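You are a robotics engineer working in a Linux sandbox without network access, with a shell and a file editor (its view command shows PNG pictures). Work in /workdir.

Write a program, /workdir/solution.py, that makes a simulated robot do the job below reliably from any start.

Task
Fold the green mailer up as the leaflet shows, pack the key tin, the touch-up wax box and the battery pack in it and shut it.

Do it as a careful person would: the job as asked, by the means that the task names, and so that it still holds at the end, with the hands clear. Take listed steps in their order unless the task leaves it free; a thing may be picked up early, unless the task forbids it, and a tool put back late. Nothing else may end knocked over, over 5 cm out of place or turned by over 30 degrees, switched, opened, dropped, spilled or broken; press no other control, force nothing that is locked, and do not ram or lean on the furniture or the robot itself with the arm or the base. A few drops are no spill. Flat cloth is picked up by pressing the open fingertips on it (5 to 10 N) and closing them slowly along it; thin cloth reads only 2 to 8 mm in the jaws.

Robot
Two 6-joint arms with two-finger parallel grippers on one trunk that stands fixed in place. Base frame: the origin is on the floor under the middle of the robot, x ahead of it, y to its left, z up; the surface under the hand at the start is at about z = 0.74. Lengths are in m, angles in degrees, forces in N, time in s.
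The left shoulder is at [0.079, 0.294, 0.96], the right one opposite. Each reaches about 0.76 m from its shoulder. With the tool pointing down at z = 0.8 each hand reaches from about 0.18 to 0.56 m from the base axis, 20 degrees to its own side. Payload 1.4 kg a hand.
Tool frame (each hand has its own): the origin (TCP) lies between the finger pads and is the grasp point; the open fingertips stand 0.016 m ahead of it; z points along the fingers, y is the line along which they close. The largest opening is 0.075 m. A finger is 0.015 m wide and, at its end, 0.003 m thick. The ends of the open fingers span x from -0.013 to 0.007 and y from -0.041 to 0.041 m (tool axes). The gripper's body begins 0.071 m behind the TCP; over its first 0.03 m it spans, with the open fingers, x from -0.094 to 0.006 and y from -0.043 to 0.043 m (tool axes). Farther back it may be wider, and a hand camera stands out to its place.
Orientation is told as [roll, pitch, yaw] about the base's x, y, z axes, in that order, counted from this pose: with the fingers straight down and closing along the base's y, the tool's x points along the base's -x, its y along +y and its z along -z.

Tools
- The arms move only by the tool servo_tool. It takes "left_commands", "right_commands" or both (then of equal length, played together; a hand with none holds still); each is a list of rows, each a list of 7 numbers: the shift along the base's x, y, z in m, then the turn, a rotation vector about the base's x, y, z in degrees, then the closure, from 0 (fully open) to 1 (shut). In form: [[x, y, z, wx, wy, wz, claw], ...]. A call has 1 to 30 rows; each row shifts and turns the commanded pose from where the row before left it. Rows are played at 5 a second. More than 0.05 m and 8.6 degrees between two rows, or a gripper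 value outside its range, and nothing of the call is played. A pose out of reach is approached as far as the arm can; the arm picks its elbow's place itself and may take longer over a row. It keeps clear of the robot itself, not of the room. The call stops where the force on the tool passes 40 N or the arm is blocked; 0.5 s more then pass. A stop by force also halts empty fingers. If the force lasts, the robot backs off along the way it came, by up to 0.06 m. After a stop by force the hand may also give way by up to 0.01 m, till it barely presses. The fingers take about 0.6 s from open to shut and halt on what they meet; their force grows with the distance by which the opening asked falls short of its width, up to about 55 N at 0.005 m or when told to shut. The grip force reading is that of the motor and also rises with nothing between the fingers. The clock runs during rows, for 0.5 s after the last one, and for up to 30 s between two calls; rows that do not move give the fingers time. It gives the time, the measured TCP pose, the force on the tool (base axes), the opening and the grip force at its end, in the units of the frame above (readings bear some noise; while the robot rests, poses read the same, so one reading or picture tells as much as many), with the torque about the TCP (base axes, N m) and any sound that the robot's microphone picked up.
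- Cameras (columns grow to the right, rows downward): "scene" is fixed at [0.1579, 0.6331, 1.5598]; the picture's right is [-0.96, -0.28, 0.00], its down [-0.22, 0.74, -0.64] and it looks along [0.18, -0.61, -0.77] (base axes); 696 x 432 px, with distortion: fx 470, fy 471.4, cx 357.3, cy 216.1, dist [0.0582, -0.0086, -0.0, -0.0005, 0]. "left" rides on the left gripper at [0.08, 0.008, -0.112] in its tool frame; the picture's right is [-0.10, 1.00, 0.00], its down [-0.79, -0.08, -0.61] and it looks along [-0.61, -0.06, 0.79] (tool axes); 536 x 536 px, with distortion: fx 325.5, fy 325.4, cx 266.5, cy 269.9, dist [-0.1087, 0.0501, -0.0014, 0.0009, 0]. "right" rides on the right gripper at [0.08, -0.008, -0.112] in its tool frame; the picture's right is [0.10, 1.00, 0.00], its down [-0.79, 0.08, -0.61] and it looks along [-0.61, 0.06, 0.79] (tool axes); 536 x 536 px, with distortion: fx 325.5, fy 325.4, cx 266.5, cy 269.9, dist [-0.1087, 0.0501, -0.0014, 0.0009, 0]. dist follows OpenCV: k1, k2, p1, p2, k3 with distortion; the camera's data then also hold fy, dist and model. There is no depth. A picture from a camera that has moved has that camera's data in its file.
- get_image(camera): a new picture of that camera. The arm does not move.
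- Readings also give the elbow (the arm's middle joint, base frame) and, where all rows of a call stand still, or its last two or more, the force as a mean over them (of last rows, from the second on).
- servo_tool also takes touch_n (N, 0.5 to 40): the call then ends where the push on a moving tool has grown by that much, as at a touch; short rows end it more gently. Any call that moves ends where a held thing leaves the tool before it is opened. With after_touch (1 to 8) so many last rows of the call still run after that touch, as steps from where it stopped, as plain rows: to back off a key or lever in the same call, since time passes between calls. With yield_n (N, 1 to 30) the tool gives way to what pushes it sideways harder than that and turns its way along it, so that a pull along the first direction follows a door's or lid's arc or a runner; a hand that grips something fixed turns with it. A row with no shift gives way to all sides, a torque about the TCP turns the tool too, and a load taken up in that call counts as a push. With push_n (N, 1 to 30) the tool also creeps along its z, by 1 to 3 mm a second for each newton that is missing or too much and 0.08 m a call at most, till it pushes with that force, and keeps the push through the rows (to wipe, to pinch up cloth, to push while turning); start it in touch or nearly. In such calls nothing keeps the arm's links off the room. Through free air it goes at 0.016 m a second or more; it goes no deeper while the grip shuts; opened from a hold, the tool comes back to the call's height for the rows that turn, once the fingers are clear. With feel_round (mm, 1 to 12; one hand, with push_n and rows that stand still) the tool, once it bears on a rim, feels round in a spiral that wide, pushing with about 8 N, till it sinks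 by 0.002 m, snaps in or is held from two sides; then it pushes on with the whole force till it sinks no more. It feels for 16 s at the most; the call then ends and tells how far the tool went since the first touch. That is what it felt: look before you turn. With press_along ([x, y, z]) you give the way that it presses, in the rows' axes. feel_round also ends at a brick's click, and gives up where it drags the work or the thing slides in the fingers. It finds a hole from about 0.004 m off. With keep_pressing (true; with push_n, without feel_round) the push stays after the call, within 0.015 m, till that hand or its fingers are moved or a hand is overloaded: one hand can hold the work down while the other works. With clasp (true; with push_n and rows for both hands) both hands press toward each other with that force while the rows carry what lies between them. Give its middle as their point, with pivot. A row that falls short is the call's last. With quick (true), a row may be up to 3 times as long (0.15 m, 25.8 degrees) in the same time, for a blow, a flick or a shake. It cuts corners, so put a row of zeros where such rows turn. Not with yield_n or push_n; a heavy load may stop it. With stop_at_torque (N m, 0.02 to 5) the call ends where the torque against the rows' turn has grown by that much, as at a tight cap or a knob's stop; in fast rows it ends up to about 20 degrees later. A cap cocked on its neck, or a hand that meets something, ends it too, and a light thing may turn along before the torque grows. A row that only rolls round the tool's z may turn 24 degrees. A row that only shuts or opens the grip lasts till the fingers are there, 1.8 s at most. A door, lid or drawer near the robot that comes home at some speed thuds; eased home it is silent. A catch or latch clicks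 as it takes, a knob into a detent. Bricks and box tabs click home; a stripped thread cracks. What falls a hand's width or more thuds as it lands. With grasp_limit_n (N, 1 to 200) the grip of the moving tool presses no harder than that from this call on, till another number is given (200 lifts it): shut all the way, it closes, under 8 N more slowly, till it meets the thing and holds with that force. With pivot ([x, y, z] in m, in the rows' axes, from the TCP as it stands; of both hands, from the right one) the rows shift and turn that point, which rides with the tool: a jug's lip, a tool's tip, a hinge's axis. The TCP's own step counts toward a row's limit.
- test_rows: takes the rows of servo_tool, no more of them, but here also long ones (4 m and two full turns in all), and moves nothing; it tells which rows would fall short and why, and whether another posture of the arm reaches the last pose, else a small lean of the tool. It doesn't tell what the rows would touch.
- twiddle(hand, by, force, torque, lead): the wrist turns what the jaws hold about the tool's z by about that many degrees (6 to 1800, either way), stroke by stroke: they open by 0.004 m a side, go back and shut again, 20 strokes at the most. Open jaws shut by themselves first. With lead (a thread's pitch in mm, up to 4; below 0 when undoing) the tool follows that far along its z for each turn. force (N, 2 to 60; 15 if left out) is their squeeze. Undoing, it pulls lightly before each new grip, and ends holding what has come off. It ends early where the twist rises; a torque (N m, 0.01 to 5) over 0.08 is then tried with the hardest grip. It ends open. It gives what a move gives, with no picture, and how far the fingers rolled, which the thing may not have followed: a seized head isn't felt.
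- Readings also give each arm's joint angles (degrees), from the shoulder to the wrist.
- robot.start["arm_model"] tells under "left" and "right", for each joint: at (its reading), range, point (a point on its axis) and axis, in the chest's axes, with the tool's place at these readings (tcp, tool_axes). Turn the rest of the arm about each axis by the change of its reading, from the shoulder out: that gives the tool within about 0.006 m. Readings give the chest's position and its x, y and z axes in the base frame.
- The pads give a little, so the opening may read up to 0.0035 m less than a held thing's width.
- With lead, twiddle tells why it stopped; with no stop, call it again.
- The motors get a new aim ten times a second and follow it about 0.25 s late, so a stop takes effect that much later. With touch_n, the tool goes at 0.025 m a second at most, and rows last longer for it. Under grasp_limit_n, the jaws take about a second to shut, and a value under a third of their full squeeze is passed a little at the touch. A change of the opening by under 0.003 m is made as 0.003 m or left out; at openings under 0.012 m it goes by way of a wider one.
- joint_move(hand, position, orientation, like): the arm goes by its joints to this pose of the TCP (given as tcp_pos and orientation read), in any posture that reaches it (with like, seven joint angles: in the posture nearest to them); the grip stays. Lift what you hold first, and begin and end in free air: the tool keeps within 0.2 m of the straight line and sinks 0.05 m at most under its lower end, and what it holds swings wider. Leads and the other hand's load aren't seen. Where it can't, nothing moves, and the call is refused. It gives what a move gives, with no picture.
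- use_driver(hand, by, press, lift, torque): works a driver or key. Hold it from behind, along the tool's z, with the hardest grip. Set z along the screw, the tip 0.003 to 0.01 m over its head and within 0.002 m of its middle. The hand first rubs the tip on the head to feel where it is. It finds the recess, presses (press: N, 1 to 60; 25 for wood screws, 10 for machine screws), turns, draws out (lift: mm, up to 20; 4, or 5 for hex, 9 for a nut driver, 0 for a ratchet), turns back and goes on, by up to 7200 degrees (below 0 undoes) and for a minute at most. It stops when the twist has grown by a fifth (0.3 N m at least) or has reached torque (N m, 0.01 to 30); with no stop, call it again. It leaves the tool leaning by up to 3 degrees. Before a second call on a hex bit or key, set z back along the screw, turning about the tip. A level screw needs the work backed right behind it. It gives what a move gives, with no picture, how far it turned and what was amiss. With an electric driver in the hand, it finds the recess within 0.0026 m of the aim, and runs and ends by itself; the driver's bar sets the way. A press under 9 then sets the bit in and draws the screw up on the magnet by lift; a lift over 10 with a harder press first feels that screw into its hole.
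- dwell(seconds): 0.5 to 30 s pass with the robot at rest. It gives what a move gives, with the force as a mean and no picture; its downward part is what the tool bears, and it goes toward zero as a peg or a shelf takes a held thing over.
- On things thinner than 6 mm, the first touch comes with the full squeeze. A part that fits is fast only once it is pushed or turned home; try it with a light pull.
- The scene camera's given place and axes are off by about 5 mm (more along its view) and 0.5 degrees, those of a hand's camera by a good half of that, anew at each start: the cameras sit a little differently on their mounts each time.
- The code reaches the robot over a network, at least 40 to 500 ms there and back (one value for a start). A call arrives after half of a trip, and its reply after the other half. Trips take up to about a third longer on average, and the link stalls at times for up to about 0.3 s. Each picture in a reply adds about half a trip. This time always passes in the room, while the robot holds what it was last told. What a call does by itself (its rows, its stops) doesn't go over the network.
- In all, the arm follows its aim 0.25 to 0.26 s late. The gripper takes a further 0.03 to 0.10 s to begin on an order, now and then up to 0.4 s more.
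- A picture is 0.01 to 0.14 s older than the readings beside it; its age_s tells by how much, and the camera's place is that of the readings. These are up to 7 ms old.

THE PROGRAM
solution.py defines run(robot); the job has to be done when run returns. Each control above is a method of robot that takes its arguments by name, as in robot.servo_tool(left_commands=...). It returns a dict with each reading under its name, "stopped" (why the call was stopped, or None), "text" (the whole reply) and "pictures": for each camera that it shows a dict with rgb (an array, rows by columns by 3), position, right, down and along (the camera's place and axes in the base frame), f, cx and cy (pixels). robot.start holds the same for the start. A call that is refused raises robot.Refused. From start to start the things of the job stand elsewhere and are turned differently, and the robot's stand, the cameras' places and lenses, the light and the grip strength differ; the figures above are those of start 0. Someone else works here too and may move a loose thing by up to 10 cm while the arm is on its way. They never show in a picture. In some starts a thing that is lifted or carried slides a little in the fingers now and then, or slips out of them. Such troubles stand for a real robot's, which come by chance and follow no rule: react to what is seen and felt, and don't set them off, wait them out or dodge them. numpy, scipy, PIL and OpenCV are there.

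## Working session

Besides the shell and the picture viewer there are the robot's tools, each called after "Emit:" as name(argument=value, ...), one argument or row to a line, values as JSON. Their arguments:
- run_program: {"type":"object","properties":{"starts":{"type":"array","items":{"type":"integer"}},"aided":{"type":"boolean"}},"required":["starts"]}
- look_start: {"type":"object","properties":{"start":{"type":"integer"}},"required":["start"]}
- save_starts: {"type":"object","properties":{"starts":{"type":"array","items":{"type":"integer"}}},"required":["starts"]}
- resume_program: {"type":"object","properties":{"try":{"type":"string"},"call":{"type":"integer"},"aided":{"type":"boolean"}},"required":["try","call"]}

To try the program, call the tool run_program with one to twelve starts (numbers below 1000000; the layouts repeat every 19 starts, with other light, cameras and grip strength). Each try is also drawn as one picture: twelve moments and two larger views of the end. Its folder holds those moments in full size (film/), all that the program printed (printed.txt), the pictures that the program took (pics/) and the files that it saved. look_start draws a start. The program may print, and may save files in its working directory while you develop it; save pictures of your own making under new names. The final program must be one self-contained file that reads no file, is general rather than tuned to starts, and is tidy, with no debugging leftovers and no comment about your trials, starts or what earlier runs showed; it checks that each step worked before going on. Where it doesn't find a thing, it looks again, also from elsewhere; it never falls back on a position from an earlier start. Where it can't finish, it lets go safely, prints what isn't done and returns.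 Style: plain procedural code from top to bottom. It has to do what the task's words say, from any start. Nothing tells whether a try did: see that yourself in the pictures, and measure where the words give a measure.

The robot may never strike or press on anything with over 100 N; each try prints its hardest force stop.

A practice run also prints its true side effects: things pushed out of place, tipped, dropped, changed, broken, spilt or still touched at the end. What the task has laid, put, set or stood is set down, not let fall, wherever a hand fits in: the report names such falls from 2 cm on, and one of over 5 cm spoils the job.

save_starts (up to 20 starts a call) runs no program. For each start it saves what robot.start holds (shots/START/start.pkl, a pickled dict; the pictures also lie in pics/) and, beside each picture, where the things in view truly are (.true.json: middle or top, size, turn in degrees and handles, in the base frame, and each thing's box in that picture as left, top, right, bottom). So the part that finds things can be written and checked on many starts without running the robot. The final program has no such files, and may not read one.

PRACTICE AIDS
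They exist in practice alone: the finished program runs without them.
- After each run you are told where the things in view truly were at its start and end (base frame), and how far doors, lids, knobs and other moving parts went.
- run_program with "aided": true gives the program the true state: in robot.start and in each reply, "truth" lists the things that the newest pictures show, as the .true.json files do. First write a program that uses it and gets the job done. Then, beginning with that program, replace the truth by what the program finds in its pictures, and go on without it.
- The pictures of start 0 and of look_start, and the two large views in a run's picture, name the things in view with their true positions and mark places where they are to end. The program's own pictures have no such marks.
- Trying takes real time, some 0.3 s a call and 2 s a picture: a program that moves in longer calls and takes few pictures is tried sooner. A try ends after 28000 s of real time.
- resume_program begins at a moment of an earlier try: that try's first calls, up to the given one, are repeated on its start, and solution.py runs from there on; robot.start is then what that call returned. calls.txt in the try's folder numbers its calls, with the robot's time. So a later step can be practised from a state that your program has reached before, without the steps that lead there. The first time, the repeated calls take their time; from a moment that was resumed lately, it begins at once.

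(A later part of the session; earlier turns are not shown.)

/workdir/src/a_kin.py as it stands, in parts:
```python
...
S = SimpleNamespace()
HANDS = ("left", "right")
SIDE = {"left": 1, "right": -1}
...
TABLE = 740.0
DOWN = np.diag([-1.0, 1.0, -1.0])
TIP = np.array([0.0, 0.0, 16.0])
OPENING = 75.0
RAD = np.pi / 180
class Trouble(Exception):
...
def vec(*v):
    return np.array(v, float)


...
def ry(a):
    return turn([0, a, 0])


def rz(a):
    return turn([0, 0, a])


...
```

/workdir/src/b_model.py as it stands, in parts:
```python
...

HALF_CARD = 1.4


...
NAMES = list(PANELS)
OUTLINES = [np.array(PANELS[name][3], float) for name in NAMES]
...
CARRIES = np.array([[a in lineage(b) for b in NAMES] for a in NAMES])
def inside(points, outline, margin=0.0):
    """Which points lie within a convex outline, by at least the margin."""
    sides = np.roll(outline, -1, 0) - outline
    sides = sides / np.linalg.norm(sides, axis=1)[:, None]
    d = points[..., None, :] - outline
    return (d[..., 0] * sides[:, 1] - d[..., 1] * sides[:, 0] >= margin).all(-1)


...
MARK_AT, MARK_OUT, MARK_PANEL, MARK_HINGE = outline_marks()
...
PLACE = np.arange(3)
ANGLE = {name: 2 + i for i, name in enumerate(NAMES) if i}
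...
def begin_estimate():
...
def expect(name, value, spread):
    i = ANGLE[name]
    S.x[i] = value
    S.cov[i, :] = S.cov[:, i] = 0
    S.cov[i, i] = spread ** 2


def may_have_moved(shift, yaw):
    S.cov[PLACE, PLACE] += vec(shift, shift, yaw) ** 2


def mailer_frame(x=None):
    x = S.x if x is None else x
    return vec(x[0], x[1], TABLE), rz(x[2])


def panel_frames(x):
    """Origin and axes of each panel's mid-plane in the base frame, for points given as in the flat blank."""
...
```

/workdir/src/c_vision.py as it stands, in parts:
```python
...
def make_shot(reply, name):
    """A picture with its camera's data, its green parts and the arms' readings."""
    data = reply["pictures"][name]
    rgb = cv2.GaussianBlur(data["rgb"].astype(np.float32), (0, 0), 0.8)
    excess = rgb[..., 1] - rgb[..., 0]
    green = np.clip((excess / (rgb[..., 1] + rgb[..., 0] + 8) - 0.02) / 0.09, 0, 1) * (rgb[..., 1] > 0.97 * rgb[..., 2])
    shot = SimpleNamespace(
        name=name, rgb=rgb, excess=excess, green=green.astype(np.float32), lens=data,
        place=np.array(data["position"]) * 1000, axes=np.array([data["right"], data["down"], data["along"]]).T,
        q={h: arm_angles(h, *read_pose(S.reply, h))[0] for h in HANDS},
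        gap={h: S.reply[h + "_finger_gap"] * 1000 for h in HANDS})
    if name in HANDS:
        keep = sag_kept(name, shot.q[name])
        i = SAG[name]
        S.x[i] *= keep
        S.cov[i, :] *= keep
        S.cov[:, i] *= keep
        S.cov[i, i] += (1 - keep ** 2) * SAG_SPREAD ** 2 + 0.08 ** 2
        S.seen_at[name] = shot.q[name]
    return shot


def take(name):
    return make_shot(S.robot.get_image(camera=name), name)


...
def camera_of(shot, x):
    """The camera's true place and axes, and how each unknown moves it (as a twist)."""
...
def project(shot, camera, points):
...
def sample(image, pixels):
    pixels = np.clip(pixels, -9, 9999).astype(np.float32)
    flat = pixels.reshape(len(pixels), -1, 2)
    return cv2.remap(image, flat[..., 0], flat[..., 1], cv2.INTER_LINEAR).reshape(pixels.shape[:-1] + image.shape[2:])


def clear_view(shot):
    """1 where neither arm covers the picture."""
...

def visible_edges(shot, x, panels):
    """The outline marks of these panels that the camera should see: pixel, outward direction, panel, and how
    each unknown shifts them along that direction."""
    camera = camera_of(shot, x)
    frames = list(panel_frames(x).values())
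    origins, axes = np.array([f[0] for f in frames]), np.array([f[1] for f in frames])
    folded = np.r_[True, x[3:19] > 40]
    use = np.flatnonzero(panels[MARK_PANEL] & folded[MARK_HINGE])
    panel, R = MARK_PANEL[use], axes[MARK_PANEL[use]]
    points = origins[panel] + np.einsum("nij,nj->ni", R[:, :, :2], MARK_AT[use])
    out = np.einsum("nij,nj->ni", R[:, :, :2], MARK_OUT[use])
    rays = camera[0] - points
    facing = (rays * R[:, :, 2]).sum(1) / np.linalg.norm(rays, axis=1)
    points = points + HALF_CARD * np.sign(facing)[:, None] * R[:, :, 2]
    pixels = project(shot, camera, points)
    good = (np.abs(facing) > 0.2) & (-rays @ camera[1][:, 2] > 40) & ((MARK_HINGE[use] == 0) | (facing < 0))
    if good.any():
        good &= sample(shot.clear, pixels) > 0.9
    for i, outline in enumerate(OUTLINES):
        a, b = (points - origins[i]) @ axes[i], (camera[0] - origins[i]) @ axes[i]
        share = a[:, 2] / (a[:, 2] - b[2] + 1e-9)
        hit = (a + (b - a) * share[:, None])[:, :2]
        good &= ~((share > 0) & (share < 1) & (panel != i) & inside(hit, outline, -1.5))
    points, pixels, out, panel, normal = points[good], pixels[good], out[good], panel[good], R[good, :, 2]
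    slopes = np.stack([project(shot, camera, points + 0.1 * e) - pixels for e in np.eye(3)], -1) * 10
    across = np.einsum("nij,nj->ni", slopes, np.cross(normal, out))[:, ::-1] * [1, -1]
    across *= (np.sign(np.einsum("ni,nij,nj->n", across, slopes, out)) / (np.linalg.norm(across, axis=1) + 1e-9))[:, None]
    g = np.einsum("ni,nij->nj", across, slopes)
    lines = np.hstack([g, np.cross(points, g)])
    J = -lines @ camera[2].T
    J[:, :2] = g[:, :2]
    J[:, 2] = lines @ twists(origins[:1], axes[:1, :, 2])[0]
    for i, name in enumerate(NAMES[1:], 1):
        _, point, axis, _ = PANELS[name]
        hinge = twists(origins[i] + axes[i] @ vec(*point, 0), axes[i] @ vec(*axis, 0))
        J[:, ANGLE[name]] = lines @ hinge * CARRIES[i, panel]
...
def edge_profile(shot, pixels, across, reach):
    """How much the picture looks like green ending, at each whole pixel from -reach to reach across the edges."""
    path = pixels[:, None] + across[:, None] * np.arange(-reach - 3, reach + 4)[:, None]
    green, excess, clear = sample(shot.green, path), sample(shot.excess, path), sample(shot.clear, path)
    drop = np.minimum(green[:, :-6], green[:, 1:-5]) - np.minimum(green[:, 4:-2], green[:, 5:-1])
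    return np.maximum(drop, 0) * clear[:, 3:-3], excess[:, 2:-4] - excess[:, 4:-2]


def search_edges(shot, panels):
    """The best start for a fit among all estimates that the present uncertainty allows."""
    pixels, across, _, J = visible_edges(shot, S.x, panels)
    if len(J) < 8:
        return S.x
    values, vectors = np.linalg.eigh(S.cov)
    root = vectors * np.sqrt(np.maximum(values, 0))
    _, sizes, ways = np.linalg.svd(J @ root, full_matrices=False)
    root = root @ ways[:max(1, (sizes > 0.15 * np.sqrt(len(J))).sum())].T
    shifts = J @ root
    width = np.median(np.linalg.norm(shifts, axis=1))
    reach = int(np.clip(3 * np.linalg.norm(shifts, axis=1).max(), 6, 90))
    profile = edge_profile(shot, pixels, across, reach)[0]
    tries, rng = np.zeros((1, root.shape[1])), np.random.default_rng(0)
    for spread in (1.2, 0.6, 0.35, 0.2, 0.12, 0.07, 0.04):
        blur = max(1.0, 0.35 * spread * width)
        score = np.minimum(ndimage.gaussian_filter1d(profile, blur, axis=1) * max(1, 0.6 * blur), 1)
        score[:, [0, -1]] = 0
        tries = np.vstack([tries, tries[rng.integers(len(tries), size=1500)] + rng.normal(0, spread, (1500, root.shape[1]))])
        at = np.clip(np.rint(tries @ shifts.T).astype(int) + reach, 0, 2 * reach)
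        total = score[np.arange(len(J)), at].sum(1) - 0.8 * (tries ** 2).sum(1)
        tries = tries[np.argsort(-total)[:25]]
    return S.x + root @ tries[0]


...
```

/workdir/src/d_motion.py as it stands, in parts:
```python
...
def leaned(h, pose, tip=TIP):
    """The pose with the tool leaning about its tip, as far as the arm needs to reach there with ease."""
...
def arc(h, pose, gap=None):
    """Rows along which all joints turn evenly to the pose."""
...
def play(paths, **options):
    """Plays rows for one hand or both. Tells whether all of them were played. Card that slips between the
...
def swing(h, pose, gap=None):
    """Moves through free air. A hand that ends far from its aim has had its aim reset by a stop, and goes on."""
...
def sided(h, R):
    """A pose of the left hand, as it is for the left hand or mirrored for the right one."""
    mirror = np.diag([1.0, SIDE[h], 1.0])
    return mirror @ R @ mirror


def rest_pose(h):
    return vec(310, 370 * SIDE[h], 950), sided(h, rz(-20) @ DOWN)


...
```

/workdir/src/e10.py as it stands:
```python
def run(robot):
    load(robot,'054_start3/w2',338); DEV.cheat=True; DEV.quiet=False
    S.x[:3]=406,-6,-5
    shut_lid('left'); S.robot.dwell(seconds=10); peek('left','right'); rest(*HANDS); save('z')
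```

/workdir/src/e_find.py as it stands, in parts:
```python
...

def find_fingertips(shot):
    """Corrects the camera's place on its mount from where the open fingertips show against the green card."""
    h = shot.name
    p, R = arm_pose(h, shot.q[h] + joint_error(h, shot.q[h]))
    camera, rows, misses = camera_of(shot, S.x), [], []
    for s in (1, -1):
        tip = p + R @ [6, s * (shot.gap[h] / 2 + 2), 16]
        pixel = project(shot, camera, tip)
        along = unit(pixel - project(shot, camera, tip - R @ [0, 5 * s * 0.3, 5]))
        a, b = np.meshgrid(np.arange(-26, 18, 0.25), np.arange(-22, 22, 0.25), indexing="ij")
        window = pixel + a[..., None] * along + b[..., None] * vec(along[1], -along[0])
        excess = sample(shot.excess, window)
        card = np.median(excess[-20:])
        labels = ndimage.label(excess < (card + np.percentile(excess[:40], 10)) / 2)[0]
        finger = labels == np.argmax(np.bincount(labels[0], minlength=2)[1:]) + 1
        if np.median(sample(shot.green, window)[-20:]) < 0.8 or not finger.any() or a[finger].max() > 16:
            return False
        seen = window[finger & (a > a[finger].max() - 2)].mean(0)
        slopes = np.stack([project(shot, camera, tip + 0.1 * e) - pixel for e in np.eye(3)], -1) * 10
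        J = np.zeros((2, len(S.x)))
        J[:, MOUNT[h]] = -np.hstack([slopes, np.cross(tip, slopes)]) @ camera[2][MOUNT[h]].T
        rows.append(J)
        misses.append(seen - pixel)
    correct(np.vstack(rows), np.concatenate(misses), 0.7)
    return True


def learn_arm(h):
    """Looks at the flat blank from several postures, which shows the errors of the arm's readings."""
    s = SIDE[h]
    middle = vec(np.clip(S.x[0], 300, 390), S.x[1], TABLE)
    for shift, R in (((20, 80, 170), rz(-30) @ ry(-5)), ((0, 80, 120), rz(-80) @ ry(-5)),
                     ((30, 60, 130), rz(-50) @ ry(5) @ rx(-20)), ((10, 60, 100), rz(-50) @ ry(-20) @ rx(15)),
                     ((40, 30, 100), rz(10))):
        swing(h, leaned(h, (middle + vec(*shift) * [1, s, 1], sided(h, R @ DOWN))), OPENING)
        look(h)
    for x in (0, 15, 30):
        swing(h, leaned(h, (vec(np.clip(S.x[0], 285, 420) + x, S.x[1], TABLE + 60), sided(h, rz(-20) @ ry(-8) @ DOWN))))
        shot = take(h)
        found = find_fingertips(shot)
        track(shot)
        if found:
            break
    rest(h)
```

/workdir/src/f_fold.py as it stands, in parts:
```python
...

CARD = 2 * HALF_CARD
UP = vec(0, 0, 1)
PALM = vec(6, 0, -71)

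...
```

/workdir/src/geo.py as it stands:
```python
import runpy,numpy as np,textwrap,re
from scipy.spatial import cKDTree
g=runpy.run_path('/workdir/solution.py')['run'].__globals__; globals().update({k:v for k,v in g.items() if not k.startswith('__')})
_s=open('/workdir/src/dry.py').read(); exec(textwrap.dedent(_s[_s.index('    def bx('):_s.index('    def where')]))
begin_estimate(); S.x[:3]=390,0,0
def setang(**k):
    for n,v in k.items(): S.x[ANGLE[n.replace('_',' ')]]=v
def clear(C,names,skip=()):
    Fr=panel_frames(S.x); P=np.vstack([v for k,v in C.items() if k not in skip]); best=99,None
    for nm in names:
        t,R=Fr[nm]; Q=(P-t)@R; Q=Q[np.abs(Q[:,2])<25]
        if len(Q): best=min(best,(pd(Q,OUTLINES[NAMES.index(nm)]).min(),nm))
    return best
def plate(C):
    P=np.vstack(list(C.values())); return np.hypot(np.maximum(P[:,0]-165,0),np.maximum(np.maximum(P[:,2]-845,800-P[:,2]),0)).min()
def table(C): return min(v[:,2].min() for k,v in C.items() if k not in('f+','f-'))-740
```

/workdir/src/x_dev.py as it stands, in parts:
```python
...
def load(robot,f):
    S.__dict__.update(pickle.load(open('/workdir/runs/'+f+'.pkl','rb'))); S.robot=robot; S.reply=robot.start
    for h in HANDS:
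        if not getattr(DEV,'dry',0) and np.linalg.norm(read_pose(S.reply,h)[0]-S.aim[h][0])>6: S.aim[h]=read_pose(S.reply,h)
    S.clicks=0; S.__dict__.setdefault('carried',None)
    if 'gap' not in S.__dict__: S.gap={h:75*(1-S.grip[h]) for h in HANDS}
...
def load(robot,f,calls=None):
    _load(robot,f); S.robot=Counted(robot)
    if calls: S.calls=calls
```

```bash
cd /workdir; grep -n '!!' runs/058_start3/printed.txt; ls runs/058_start3/pics | grep png | tail -4; python3 -c "
import cv2
im=cv2.imread('runs/058_start3/film.png'); print(im.shape); h=im.shape[0]; cv2.imwrite('v/a.png',cv2.resize(im[int(h*.58):],None,fx=.8,fy=.8,interpolation=cv2.INTER_AREA))"; cp src/h_close.py src/g_pack.py /tmp/
```

```text
429_left.png
430_right.png
432_left.png
433_right.png
(1000, 1280, 3)
```

View /workdir/v/a.png

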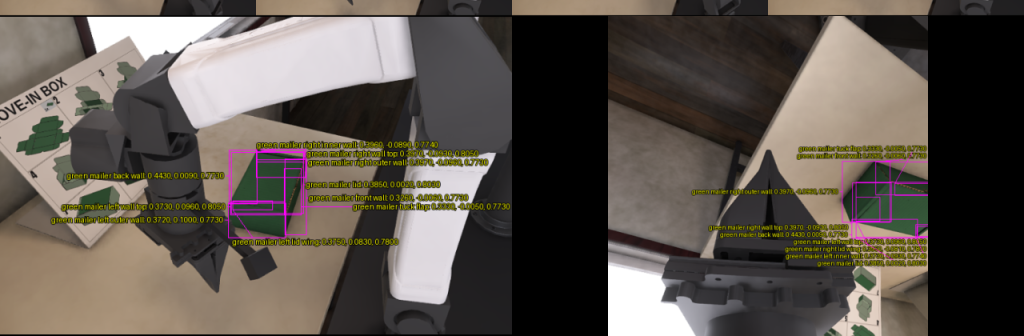

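```bash
cd /workdir; ls shots | wc -l; cat > dev/crops.py <<'E'
import json,cv2,numpy as np,glob,sys
rows={k:[] for k in ('key tin','touch-up wax box','battery pack')}
for n in sorted(map(int,[p.split('/')[-1] for p in glob.glob('/workdir/shots/*')]))[:19]:
    for k in rows:
        col=[]
        for cams in (['scene'],['left','right']):
            t=np.zeros((64,64,3),np.uint8)
            for c in cams:
                T={t['name']:t for t in json.load(open(f'/workdir/shots/{n}/pics/000_{c}.true.json'))['things']}
                if k in T:
                    im=cv2.imread(f'/workdir/shots/{n}/pics/000_{c}.png'); b=[v for kk,v in T[k].items() if 'box' in kk][0]; cx,cy=(b[0]+b[2])/2,(b[1]+b[3])/2
                    t=cv2.resize(cv2.getRectSubPix(im,(64 if c=='scene' else 110,)*2,(cx,cy)),(64,64),interpolation=cv2.INTER_AREA)
            col.append(t)
        rows[k].append(np.vstack(col))
cv2.imwrite('/workdir/v/a.png',np.vstack([np.hstack(v) for v in rows.values()]))
E
python3 dev/crops.py
```

```text
19Traceback (most recent call last):
  File "/workdir/dev/crops.py", line 11, in <module>
    im=cv2.imread(f'/workdir/shots/{n}/pics/000_{c}.png'); b=[v for kk,v in T[k].items() if 'box' in kk][0]; cx,cy=(b[0]+b[2])/2,(b[1]+b[3])/2
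                                                             ~~~~~~~~~~~~~~~~~~~~~~~~~~~~~~~~~~~~~~~~~~~^^^
IndexError: list index out of range
```

View /workdir/v/a.png

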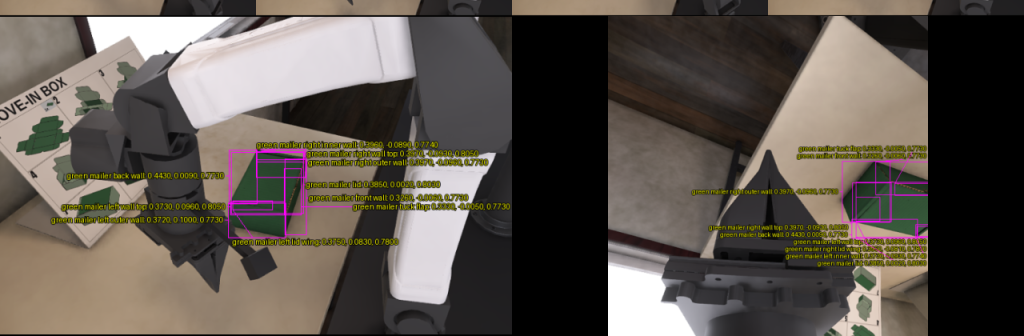

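```bash
cd /workdir; python3 -c "
import json; print(json.load(open('/workdir/shots/3/pics/000_scene.true.json'))['things'][1])"; sed -i "s/\[v for kk,v in T\[k\].items() if 'box' in kk\]\[0\]/[v for kk,v in T[k].items() if isinstance(v,list) and len(v)==4][0]/" dev/crops.py; python3 dev/crops.py
```

```text
{'name': 'key tin', 'centre': [0.537, 0.262, 0.748], 'size': [0.07, 0.042, 0.016], 'yaw': -125.0, 'tilt': 0, 'foot_top_z': [0.74, 0.756], 'box': [166, 311, 225, 356]}Traceback (most recent call last):
  File "/workdir/dev/crops.py", line 11, in <module>
    im=cv2.imread(f'/workdir/shots/{n}/pics/000_{c}.png'); b=[v for kk,v in T[k].items() if isinstance(v,list) and len(v)==4][0]; cx,cy=(b[0]+b[2])/2,(b[1]+b[3])/2
                                                             ~~~~~~~~~~~~~~~~~~~~~~~~~~~~~~~~~~~~~~~~~~~~~~~~~~~~~~~~~~~~~~~~^^^
IndexError: list index out of range
```

View /workdir/v/a.png

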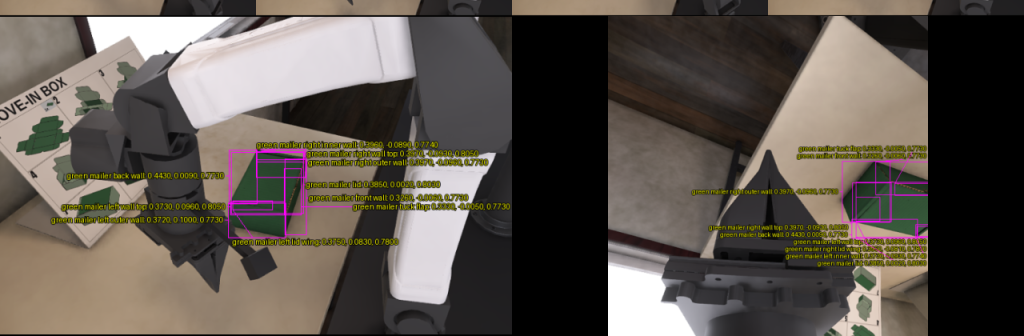

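```bash
cd /workdir; sed -i "s/if k in T:/if k in T and 'box' in T[k]:/" dev/crops.py; python3 dev/crops.py && echo ok
```

```text
ok
```

View /workdir/v/a.png

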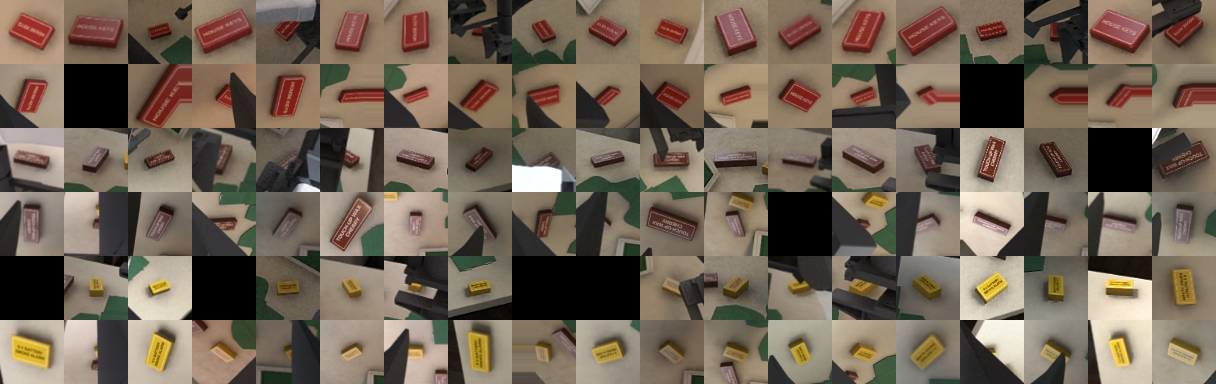

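```bash
cd /workdir/src; mkdir -p ../old; cp *.py ../old/; rm -f e[1-8].py e10.py t[1-8].py; python3 - <<'E'
s=open('c_vision.py').read()
s=s.replace('''        S.seen_at[name] = shot.q[name]
    return shot''','''        S.seen_at[name] = shot.q[name]
    shot.clear = clear_view(shot)
    return shot''')
a=s.index("def visible_edges"); b=s.index("    points, pixels, out, panel, normal =")
s=s[:a]+'''def visible_edges(shot, x, panels):
    """The outline marks of these panels at which the camera should see the green end: pixel, outward direction,
    panel, and how each unknown shifts them along that direction."""
    camera = camera_of(shot, x)
    frames = list(panel_frames(x).values())
    origins, axes = np.array([f[0] for f in frames]), np.array([f[1] for f in frames])
    folded = np.r_[True, x[3:19] > 40]
    use = np.flatnonzero(panels[MARK_PANEL] & folded[MARK_HINGE])
    panel, R, cut = MARK_PANEL[use], axes[MARK_PANEL[use]], MARK_HINGE[use] == 0
    points = origins[panel] + np.einsum("nij,nj->ni", R[:, :, :2], MARK_AT[use])
    out = np.einsum("nij,nj->ni", R[:, :, :2], MARK_OUT[use])
    rays = camera[0] - points
    distance = np.linalg.norm(rays, axis=1)
    facing = (rays * R[:, :, 2]).sum(1) / distance
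    points = points + HALF_CARD * np.sign(facing)[:, None] * R[:, :, 2]
    pixels = project(shot, camera, points)
    good = (np.abs(facing) > 0.15) & (-rays @ camera[1][:, 2] > 40) & (cut | (facing < 0))
    if good.any():
        good &= sample(shot.clear, pixels) > 0.9
    tan_edge = cut & ((rays * out).sum(1) * CARD * shot.lens["f"] / distance ** 2 > 1.3)
    beyond = points + out * (2.5 / np.maximum(np.abs(facing), 0.4))[:, None]
    for i, outline in enumerate(OUTLINES):
        b = (camera[0] - origins[i]) @ axes[i]
        for behind, a in enumerate(((points - origins[i]) @ axes[i], (beyond - origins[i]) @ axes[i])):
            share = a[:, 2] / (a[:, 2] - b[2] + 1e-9)
            hit = (share < 1) & (panel != i) & inside((a + (b - a) * share[:, None])[:, :2], outline, -1.5)
            good &= ~(hit & ~tan_edge) if behind else ~(hit & (share > 0))
'''+s[b:]
s=s[:s.index("def search_edges")]+'''def read_edges(shots, x, panels, reach):
    """The profiles of the edges in all the pictures, with their panels and how each unknown shifts them."""
    parts = []
    for shot in shots:
        pixels, across, panel, J = visible_edges(shot, x, panels)
        if len(J):
            parts.append((*edge_profile(shot, pixels, across, reach), panel, J))
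    empty = np.zeros((0, 2 * reach + 1))
    return [np.concatenate(part) for part in zip((empty, empty, np.zeros(0, int), np.zeros((0, len(x)))), *parts)]


def search_edges(shots, panels, reach=70):
    """The best start for a fit among all estimates that the present uncertainty allows."""
    profile, _, _, J = read_edges(shots, S.x, panels, reach)
    if len(J) < 8:
        return S.x
    values, vectors = np.linalg.eigh(S.cov)
    root = vectors * np.sqrt(np.maximum(values, 0))
    _, sizes, ways = np.linalg.svd(J @ root, full_matrices=False)
    root = root @ ways[:max(1, (sizes > 0.15 * np.sqrt(len(J))).sum())].T
    shifts = J @ root
    width = np.median(np.linalg.norm(shifts, axis=1))
    tries, rng = np.zeros((1, root.shape[1])), np.random.default_rng(0)
    for spread in (1.2, 0.6, 0.35, 0.2, 0.12, 0.07, 0.04):
        blur = max(1.0, 0.35 * spread * width)
        score = np.minimum(ndimage.gaussian_filter1d(profile, blur, axis=1) * max(1, 0.6 * blur), 1)
        score[:, [0, -1]] = 0
        tries = np.vstack([tries, tries[rng.integers(len(tries), size=1500)] + rng.normal(0, spread, (1500, root.shape[1]))])
        at = np.clip(np.rint(tries @ shifts.T).astype(int) + reach, 0, 2 * reach)
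        total = score[np.arange(len(J)), at].sum(1) - 0.8 * (tries ** 2).sum(1)
        tries = tries[np.argsort(-total)[:25]]
    return S.x + root @ tries[0]


def fit_edges(shots, panels):
    """Fits the estimate to the edges of these panels. Gives it with its covariance, and how many marks of each
    panel were found and were to be seen."""
    x, prior = search_edges(shots, panels), np.linalg.inv(S.cov + 1e-9 * np.eye(len(S.x)))
    for reach in (9, 6, 4, 3):
        profile, slope, panel, J = read_edges(shots, x, panels, reach)
        if len(J) < 8:
            return S.x, S.cov, np.zeros(len(NAMES)), np.zeros(len(NAMES))
        rows, steps = np.arange(len(J)), np.arange(-reach, reach + 1)
        k = np.clip((slope * (profile > 0.45) * np.exp(-0.7 * (steps / reach) ** 2)).argmax(1), 1, 2 * reach - 1)
        before, peak, after = slope[rows, k - 1], slope[rows, k], slope[rows, k + 1]
        found = (profile[rows, k] > 0.45) & (peak >= np.maximum(before, after)) & (peak > 2)
        miss = steps[k] + (after - before) / (2 * np.maximum(2 * peak - before - after, 1e-3)) * found
        step = np.zeros(len(x))
        for _ in range(4):
            weight = found / (1 + ((miss - J @ step) / (0.35 * reach)) ** 2) / 1.6 ** 2
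            information = prior + J.T @ (J * weight[:, None])
            step = np.linalg.solve(information, J.T @ (weight * miss) - prior @ (x - S.x))
        x = x + step
    found &= np.abs(miss - J @ step) < 1.8
    return x, np.linalg.inv(information), np.bincount(panel, found, len(NAMES)), np.bincount(panel, None, len(NAMES))


def scan_hinge(shots, name, low, high, panels):
    """The angle of a hinge at which the pictures show most of the edges that it carries."""
    x, values = S.x.copy(), np.arange(low, high + 0.1, 2.0)
    scores = [(read_edges(shots, x, panels & CARRIES[NAMES.index(name)], 2)[0].max(1) - 0.3).sum()
              for x[ANGLE[name]] in values]
    return values[np.argmax(scores)], max(scores)


def fit_all(shots, unsure):
    sure = ~CARRIES[[NAMES.index(name) for name in unsure]].any(0)
    if unsure:
        before = S.x.copy()
        S.x = fit_edges(shots, sure)[0].copy()
        for k, (name, (low, high)) in enumerate(unsure.items()):
            later = CARRIES[[NAMES.index(n) for n in list(unsure)[k + 1:]]].any(0)
            value, score = scan_hinge(shots, name, low, high, ~later)
            if score > 3:
                S.x[ANGLE[name]] = before[ANGLE[name]] = value
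            expect(name, before[ANGLE[name]], 3 if score > 3 else 10)
        S.x = before
    return fit_edges(shots, np.ones(len(NAMES), bool))


def track(shots, unsure=None):
    """Brings the estimate up to date with pictures, also where the mailer has moved more than it should have.
    unsure gives hinges with the ranges to search them in. Tells which share of the edges was found."""
    x, cov, fits = S.x, S.cov, []
    for shift, yaw in ((0, 0), (10, 3), (30, 8)):
        S.x, S.cov = x.copy(), cov.copy()
        may_have_moved(shift, yaw)
        fit = fit_all(shots, unsure or {})
        fits.append((fit[2].sum() * 0.88 ** len(fits) - 4 * len(fits), fit))
        if max(f[2].sum() / (f[3].sum() + 9) for _, f in fits) > (0.55 if shift else 0.75):
            break
    S.x, S.cov, S.found, S.shown = max(fits, key=lambda entry: entry[0])[1]
    return (S.found.sum() + 10) / (S.shown.sum() + 20)


def look(name, unsure=None):
    return track([take(name)], unsure)


def correct(J, miss, spread):
    gain = S.cov @ J.T @ np.linalg.inv(J @ S.cov @ J.T + np.eye(len(miss)) * spread ** 2)
    S.x, S.cov = S.x + gain @ miss, S.cov - gain @ J @ S.cov
'''
open('c_vision.py','w').write(s)
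s=open('b_model.py').read()
s=s.replace("HALF_CARD = 1.4\n","CARD = 2.8\nHALF_CARD = CARD / 2\n")
open('b_model.py','w').write(s)
s=open('f_fold.py').read()
s=s.replace("CARD = 2 * HALF_CARD\nUP = vec(0, 0, 1)\n","")
open('f_fold.py','w').write(s)
s=open('a_kin.py').read()
s=s.replace("TIP = np","UP = np.array([0.0, 0.0, 1.0])\nTIP = np")
open('a_kin.py','w').write(s)

s=open('e_find.py').read()
s='''

# ---------------------------------------------------------------- finding the mailer, the hands and the things

def placed(points, places):
    """The points of a body that lies on the table, for each of these places (x, y and yaw)."""
    c, s = np.cos(places[:, 2:] * RAD), np.sin(places[:, 2:] * RAD)
    x, y, z = np.moveaxis(points, -1, 0)
    return np.stack([places[:, :1] + c * x - s * y, places[:, 1:2] + s * x + c * y, TABLE + z + 0 * c], -1)


def shown_at(shots, images, points):
    """Sums over the pictures of the values at the points, and of how well the points are in view."""
    total = cover = 0
    for shot, image in zip(shots, images):
        camera = camera_of(shot, S.x)
        rays, pixels = points - camera[0], project(shot, camera, points)
        clear = sample(shot.clear, pixels) * (rays @ camera[1][:, 2] > 0.6 * np.linalg.norm(rays, axis=-1))
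        total, cover = total + sample(image, pixels) * clear, cover + clear
    return total, cover


def best_place(score, middle, spread, count):
    """Searches ever more narrowly for the place with the highest score."""
    rng = np.random.default_rng(0)
    tries = middle + rng.uniform(-1, 1, (count, 3)) * spread
    for step in (12, 7, 4, 2, 1, 0):
        scores = score(tries)
        best = tries[np.argsort(-scores)[:12]]
        tries = np.vstack([best, best[rng.integers(12, size=250)] + rng.normal(0, step, (250, 3))])
    return best[0], scores.max()


def match_mailer(shots, middle, spread):
    """The place at which the mailer, folded as it is, covers the most green, and how well it does."""
    origin, axes = mailer_frame()
    points = np.vstack([(t + (0.9 * outline + 0.1 * outline.mean(0)) @ R[:, :2].T - origin) @ axes
                        for (t, R), outline in zip(panel_frames(S.x).values(), OUTLINES)])

    def score(places):
        total, cover = shown_at(shots, [2 * shot.green - 1 for shot in shots], placed(points, places))
        return (total / np.maximum(cover, 1)).mean(1)

    return best_place(score, middle, spread, 30000)


def side_view(h, x, y):
    return leaned(h, (vec(x, y * SIDE[h], 950), sided(h, rz(-25) @ ry(-10) @ DOWN)))


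def wide_views():
    """Ever more pictures of the table: the scene with the arms out of the way, then from the hands."""
    play({h: arc(h, far_pose(h), OPENING) for h in HANDS})
    shots = [take("scene")]
    yield shots
    for x, y in ((430, 260), (560, 220), (330, 120)):
        play({h: arc(h, side_view(h, x, y)) for h in HANDS})
        shots += [take(h) for h in HANDS]
        yield shots


def find_mailer(middle, spread):
    for shots in wide_views():
        S.x[PLACE], share = match_mailer(shots, middle, spread)
        may_have_moved(12, 4)
        if share > 0.6 and track(shots[:1] + shots[1:][-2:]) > 0.45:
            return
    raise Trouble("the mailer was not found")


def survey(unsure=None):
    """Looks at the mailer with both hands from above, and searches for it if it isn't where it should be."""
    rest(*HANDS)
    may_have_moved(3, 1)
    if track([take(h) for h in HANDS], unsure) < 0.4:
        find_mailer(S.x[PLACE].copy(), vec(150, 150, 50))
        rest(*HANDS)
        track([take(h) for h in HANDS], unsure)


'''+s[s.index("def find_fingertips"):]
s=s.replace("        track(shot)\n","        track([shot])\n").replace("            break\n    rest(h)","            break\n    swing(h, far_pose(h))")
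s+='''

def thing_colours(shot):
    """How much more red, and how much more yellow, each pixel is than the table."""
    logs = np.log(shot.rgb + 14)
    tints = np.stack([logs[..., 0] - logs[..., 1], logs[..., 1] - logs[..., 2]], -1)
    table = (shot.clear > 0) & (shot.green < 0.2) & (shot.rgb[..., 1] > 50) & (shot.rgb[..., 1] < 235)
    a, b = np.moveaxis(tints - (np.median(tints[table], axis=0) if table.any() else 0), -1, 0)
    return {"red": np.clip((a - b - 0.08) / 0.17, 0, 1) * (a > -0.12),
            "yellow": np.clip((b - np.abs(a) - 0.08) / 0.2, 0, 1) * (1 - shot.green)}


def match_thing(shots, thing, middle, reach):
    """The place near the middle at which the pictures show the thing's outline in its colour, and how well."""
    images = [thing_colours(shot)[thing.colour].astype(np.float32) for shot in shots]
    half, share = vec(*thing.size[:2]) / 2, np.linspace(-0.85, 0.85, 6)
    out = np.repeat([[1, 0], [-1, 0], [0, 1], [0, -1]], len(share), 0)
    rim = out + np.abs(out[:, ::-1]) * np.tile(share, 4)[:, None]

    def score(places):
        total = cover = 0
        for shot, image in zip(shots, images):
            eye = placed(np.zeros((1, 3)), places) - camera_of(shot, S.x)[0]
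            yaw = np.arctan2(out[:, 1], out[:, 0]) + places[:, 2:] * RAD
            height = thing.size[2] * (np.cos(yaw) * eye[..., 0] + np.sin(yaw) * eye[..., 1] > 0)
            rings = [shown_at([shot], [image], placed(np.dstack([np.broadcast_to(ring, (*yaw.shape, 2)), height]), places))
                     for ring in (rim * half / 2, rim * half - 2.5 * out, rim * half + 3 * out, rim * half + 9 * out)]
            total += sum((2 * value - clear).sum(1) * sign for (value, clear), sign in zip(rings, (1, 1, -1, -1)))
            cover += sum(clear.sum(1) for _, clear in rings)
        return total / np.maximum(cover, 4 * len(rim))

    xs, ys = (np.arange(m - reach, m + reach + 1, 5.0) for m in middle[:2])
    grid = np.stack([*np.meshgrid(xs, ys, indexing="ij"), np.full((len(xs), len(ys)), TABLE + 10)], -1)
    total, cover = shown_at(shots, images, grid)
    colour = total / np.maximum(cover, 1)
    blobs = ndimage.gaussian_filter(colour, 2.5) - ndimage.gaussian_filter(colour, 7)
    blobs *= (blobs == ndimage.maximum_filter(blobs, 7)) & (grid[..., 0] > 150) & (np.abs(grid[..., 1]) < 500)
    spots = grid.reshape(-1, 3)[np.argsort(-blobs.ravel())[:4]]
    return sorted((best_place(score, vec(x, y, 0), vec(10, 10, 90), 400) for x, y, _ in spots), key=lambda fit: -fit[1])
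'''
open('e_find.py','w').write(s)
s=open('d_motion.py').read()
s=s[:s.index("def rest_pose")]+'''def far_pose(h):
    """A pose in which the arm leaves the scene camera a free view."""
    return (vec(225, 530, 990), rz(25) @ DOWN) if h == "left" else (vec(290, -420, 960), rz(10) @ DOWN)


def rest_pose(h):
    """A pose above the mailer from which the hand's camera sees all of it."""
    place = vec(np.clip(S.x[0] - 45, 300, 400), np.clip(S.x[1], -100, 100) + 125 * SIDE[h], 990)
    return place, sided(h, rz(-30) @ ry(-15) @ DOWN)


def rest(*hands):
    play({h: arc(h, rest_pose(h)) for h in hands})
'''
open('d_motion.py','w').write(s)
E
cat > ../dev/thing_test.py <<'E'
import sys,time; sys.path.insert(0,'/workdir/src')
from geo import *
import json,pickle
TH=[SimpleNamespace(name='key tin',size=(70,42,16),colour='red'),SimpleNamespace(name='touch-up wax box',size=(85,32,16),colour='red'),SimpleNamespace(name='battery pack',size=(52,30,18),colour='yellow')]
for n in range(19):
    st=pickle.load(open(f'/workdir/shots/{n}/start.pkl','rb')); T={}
    for c in ['scene','left','right']:
        for t in json.load(open(f'/workdir/shots/{n}/pics/000_{c}.true.json'))['things']: T[t['name']]=t
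    begin_estimate(); S.reply=st; shots=[g['_make'](st,c) for c in ('scene','left','right')]; t0=time.time()
    p,sc=match_mailer(shots,vec(370,0,0),vec(230,260,180)); m=T['green mailer']; s=f"{n:2d} {np.round(p-[m['centre'][0]*1000,m['centre'][1]*1000,m['yaw']+90])} {sc:.2f}"
    S.x[:3]=p; q=g['_track'](shots); s+=f" q{q:.2f} {time.time()-t0:.1f}s"
    for th in TH:
        f=match_thing(shots,th,vec(450,0),480); c=np.array(T[th.name]['centre'][:2])*1000
        ok=[(a,b) for a,b in f if np.linalg.norm(a[:2]-c)<25]; bad=[b for a,b in f if np.linalg.norm(a[:2]-c)>=25]
        s+=' | '+(f"{ok[0][1]:.2f} e{np.linalg.norm(ok[0][0][:2]-c):.0f},{(ok[0][0][2]-T[th.name]['yaw']+90)%180-90:.0f}" if ok else 'miss')+' x'+','.join(f'{b:.2f}' for b in bad[:2])
    print(s,f'{time.time()-t0:.1f}')
E
./mk.sh e9.py; python3 ../dev/thing_test.py
```

```text
 0 [-78. -25.   3.] 0.56 q0.87 1.3s | 0.97 e9,0 x0.48,0.41 | 0.61 e8,-2 x0.78,0.44 | 1.00 e9,-1 x0.26,0.21 2.1
 1 [102. -71. 121.] 0.64 q0.09 1.4s | 0.98 e11,1 x0.42,0.40 | miss x0.72,0.57 | 0.66 e23,-6 x0.17,0.17 2.2
 2 [100. -32. 103.] 0.64 q0.12 1.3s | 0.85 e8,-1 x0.32,0.28 | 0.25 e8,2 x0.69,0.33 | miss x0.49,0.17 2.2
 3 [  46.   81. -122.] 0.70 q0.12 1.3s | miss x0.76,0.44 | 0.49 e8,-81 x0.65,0.28 | miss x0.24,0.20 2.1
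 4 [  86.   61. -104.] 0.56 q0.12 1.3s | miss x0.90,0.28 | 0.29 e6,-3 x0.72,0.29 | 0.87 e3,1 x0.21,0.16 2.1
 5 [125. -60. 117.] 0.64 q0.08 1.4s | 0.47 e15,-1 x0.38,0.38 | 0.51 e20,2 x0.36,0.35 | 0.40 e16,-1 x0.07,0.07 2.3
 6 [  66.  101. -119.] 0.56 q0.09 1.5s | 0.44 e23,-83 x0.29,0.25 | 0.31 e23,3 x0.43,0.27 | 0.48 e16,1 x0.11,0.06 2.4
 7 [ 68. -54. 122.] 0.68 q0.10 1.4s | 0.86 e7,-4 x0.38,0.32 | 0.36 e25,1 x0.68,0.45 | miss x0.63,0.19 2.2
 8 [  73.   80. -115.] 0.72 q0.14 1.2s | 0.53 e14,3 x0.37,0.29 | miss x0.50,0.45 | miss x0.42,0.13 2.1
 9 [  59. -113.  119.] 0.63 q0.11 1.4s | 0.47 e14,1 x0.32,0.25 | 0.39 e24,-5 x0.32,0.30 | 0.98 e19,-6 x0.35,0.15 2.3
10 [  92.   72. -104.] 0.58 q0.11 1.3s | miss x0.56,0.47 | 0.60 e11,1 x0.53,0.50 | miss x0.25,0.19 2.1
11 [  49.  117. -123.] 0.60 q0.14 1.2s | 0.54 e9,2 x0.43,0.42 | 0.52 e16,3 x0.57,0.44 | 0.51 e12,-2 x0.23,0.12 2.1
12 [132. -68. 125.] 0.68 q0.10 1.3s | 0.60 e11,-2 x0.40,0.31 | 0.47 e12,9 x0.53,0.31 | miss x0.66,0.09 2.2
13 [  38. -129.  121.] 0.71 q0.12 1.3s | 0.67 e9,-1 x0.40,0.16 | 0.41 e24,-37 x0.63,0.16 | miss x0.52,0.27 2.2
14 [ 98. -76. 117.] 0.62 q0.10 1.4s | miss x0.31,0.24 | miss x0.31,0.24 | 0.53 e23,0 x0.19,0.08 2.2
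15 [ 59. -75. 118.] 0.63 q0.10 1.3s | 0.86 e8,-1 x0.34,0.34 | 0.37 e9,-1 x0.70,0.24 | 0.79 e5,-0 x0.17,0.13 2.2
16 [  69.   31. -126.] 0.63 q0.17 1.3s | miss x0.51,0.37 | 0.70 e10,0 x0.38,0.35 | 0.53 e8,3 x0.22,0.20 2.1
17 [  90.   13. -132.] 0.63 q0.15 1.1s | 0.60 e15,0 x0.44,0.39 | 0.43 e16,0 x0.63,0.43 | 0.93 e14,-1 x0.27,0.12 2.0
18 [ 54. -78. 117.] 0.63 q0.14 1.2s | 0.65 e18,2 x0.31,0.23 | miss x0.67,0.38 | 0.54 e6,1 x0.23,0.11 2.0
```

```bash
cd /workdir; ls; ls src dev old; wc src/*.py
```

```text
dev
old
pics
runs
shots
solution.py
src
start0
v
dev:
base.py
cal0.py
calfit.pkl
crops.py
dry.py
e1.py
e2.py
e3.py
e4.py
e5.py
e6.py
e7.py
f_fold_pinchlift.py
fit0.py
flat.py
geo.py
kin.py
mk.sh
move.py
ortho.npy
ov.py
rect.py
sheet.py
t.py
thing_test.py
tops.py

old:
a_kin.py
b_model.py
c_vision.py
d_motion.py
dry.py
dry_hooks.py
e1.py
e10.py
e2.py
e3.py
e4.py
e5.py
e6.py
e7.py
e8.py
e9.py
e_find.py
f_fold.py
g_pack.py
geo.py
h_close.py
t1.py
t2.py
t3.py
t4.py
t5.py
t6.py
t7.py
t8.py
t9.py
x_dev.py

src:
a_kin.py
b_model.py
c_vision.py
d_motion.py
dry.py
dry_hooks.py
e9.py
e_find.py
f_fold.py
g_pack.py
geo.py
h_close.py
mk.sh
t9.py
x_dev.py
  125   713  4306 src/a_kin.py
  139   783  5437 src/b_model.py
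  247  1655 12201 src/c_vision.py
  168  1008  6694 src/d_motion.py
  121   515  8424 src/dry.py
    8    26   524 src/dry_hooks.py
   22    68  1210 src/e9.py
  163  1113  8057 src/e_find.py
  358  2280 14389 src/f_fold.py
   51   242  1683 src/g_pack.py
   16    76   952 src/geo.py
  118   727  4678 src/h_close.py
    6    24   455 src/t9.py
   74   411  4945 src/x_dev.py
 1616  9641 73955 total
```

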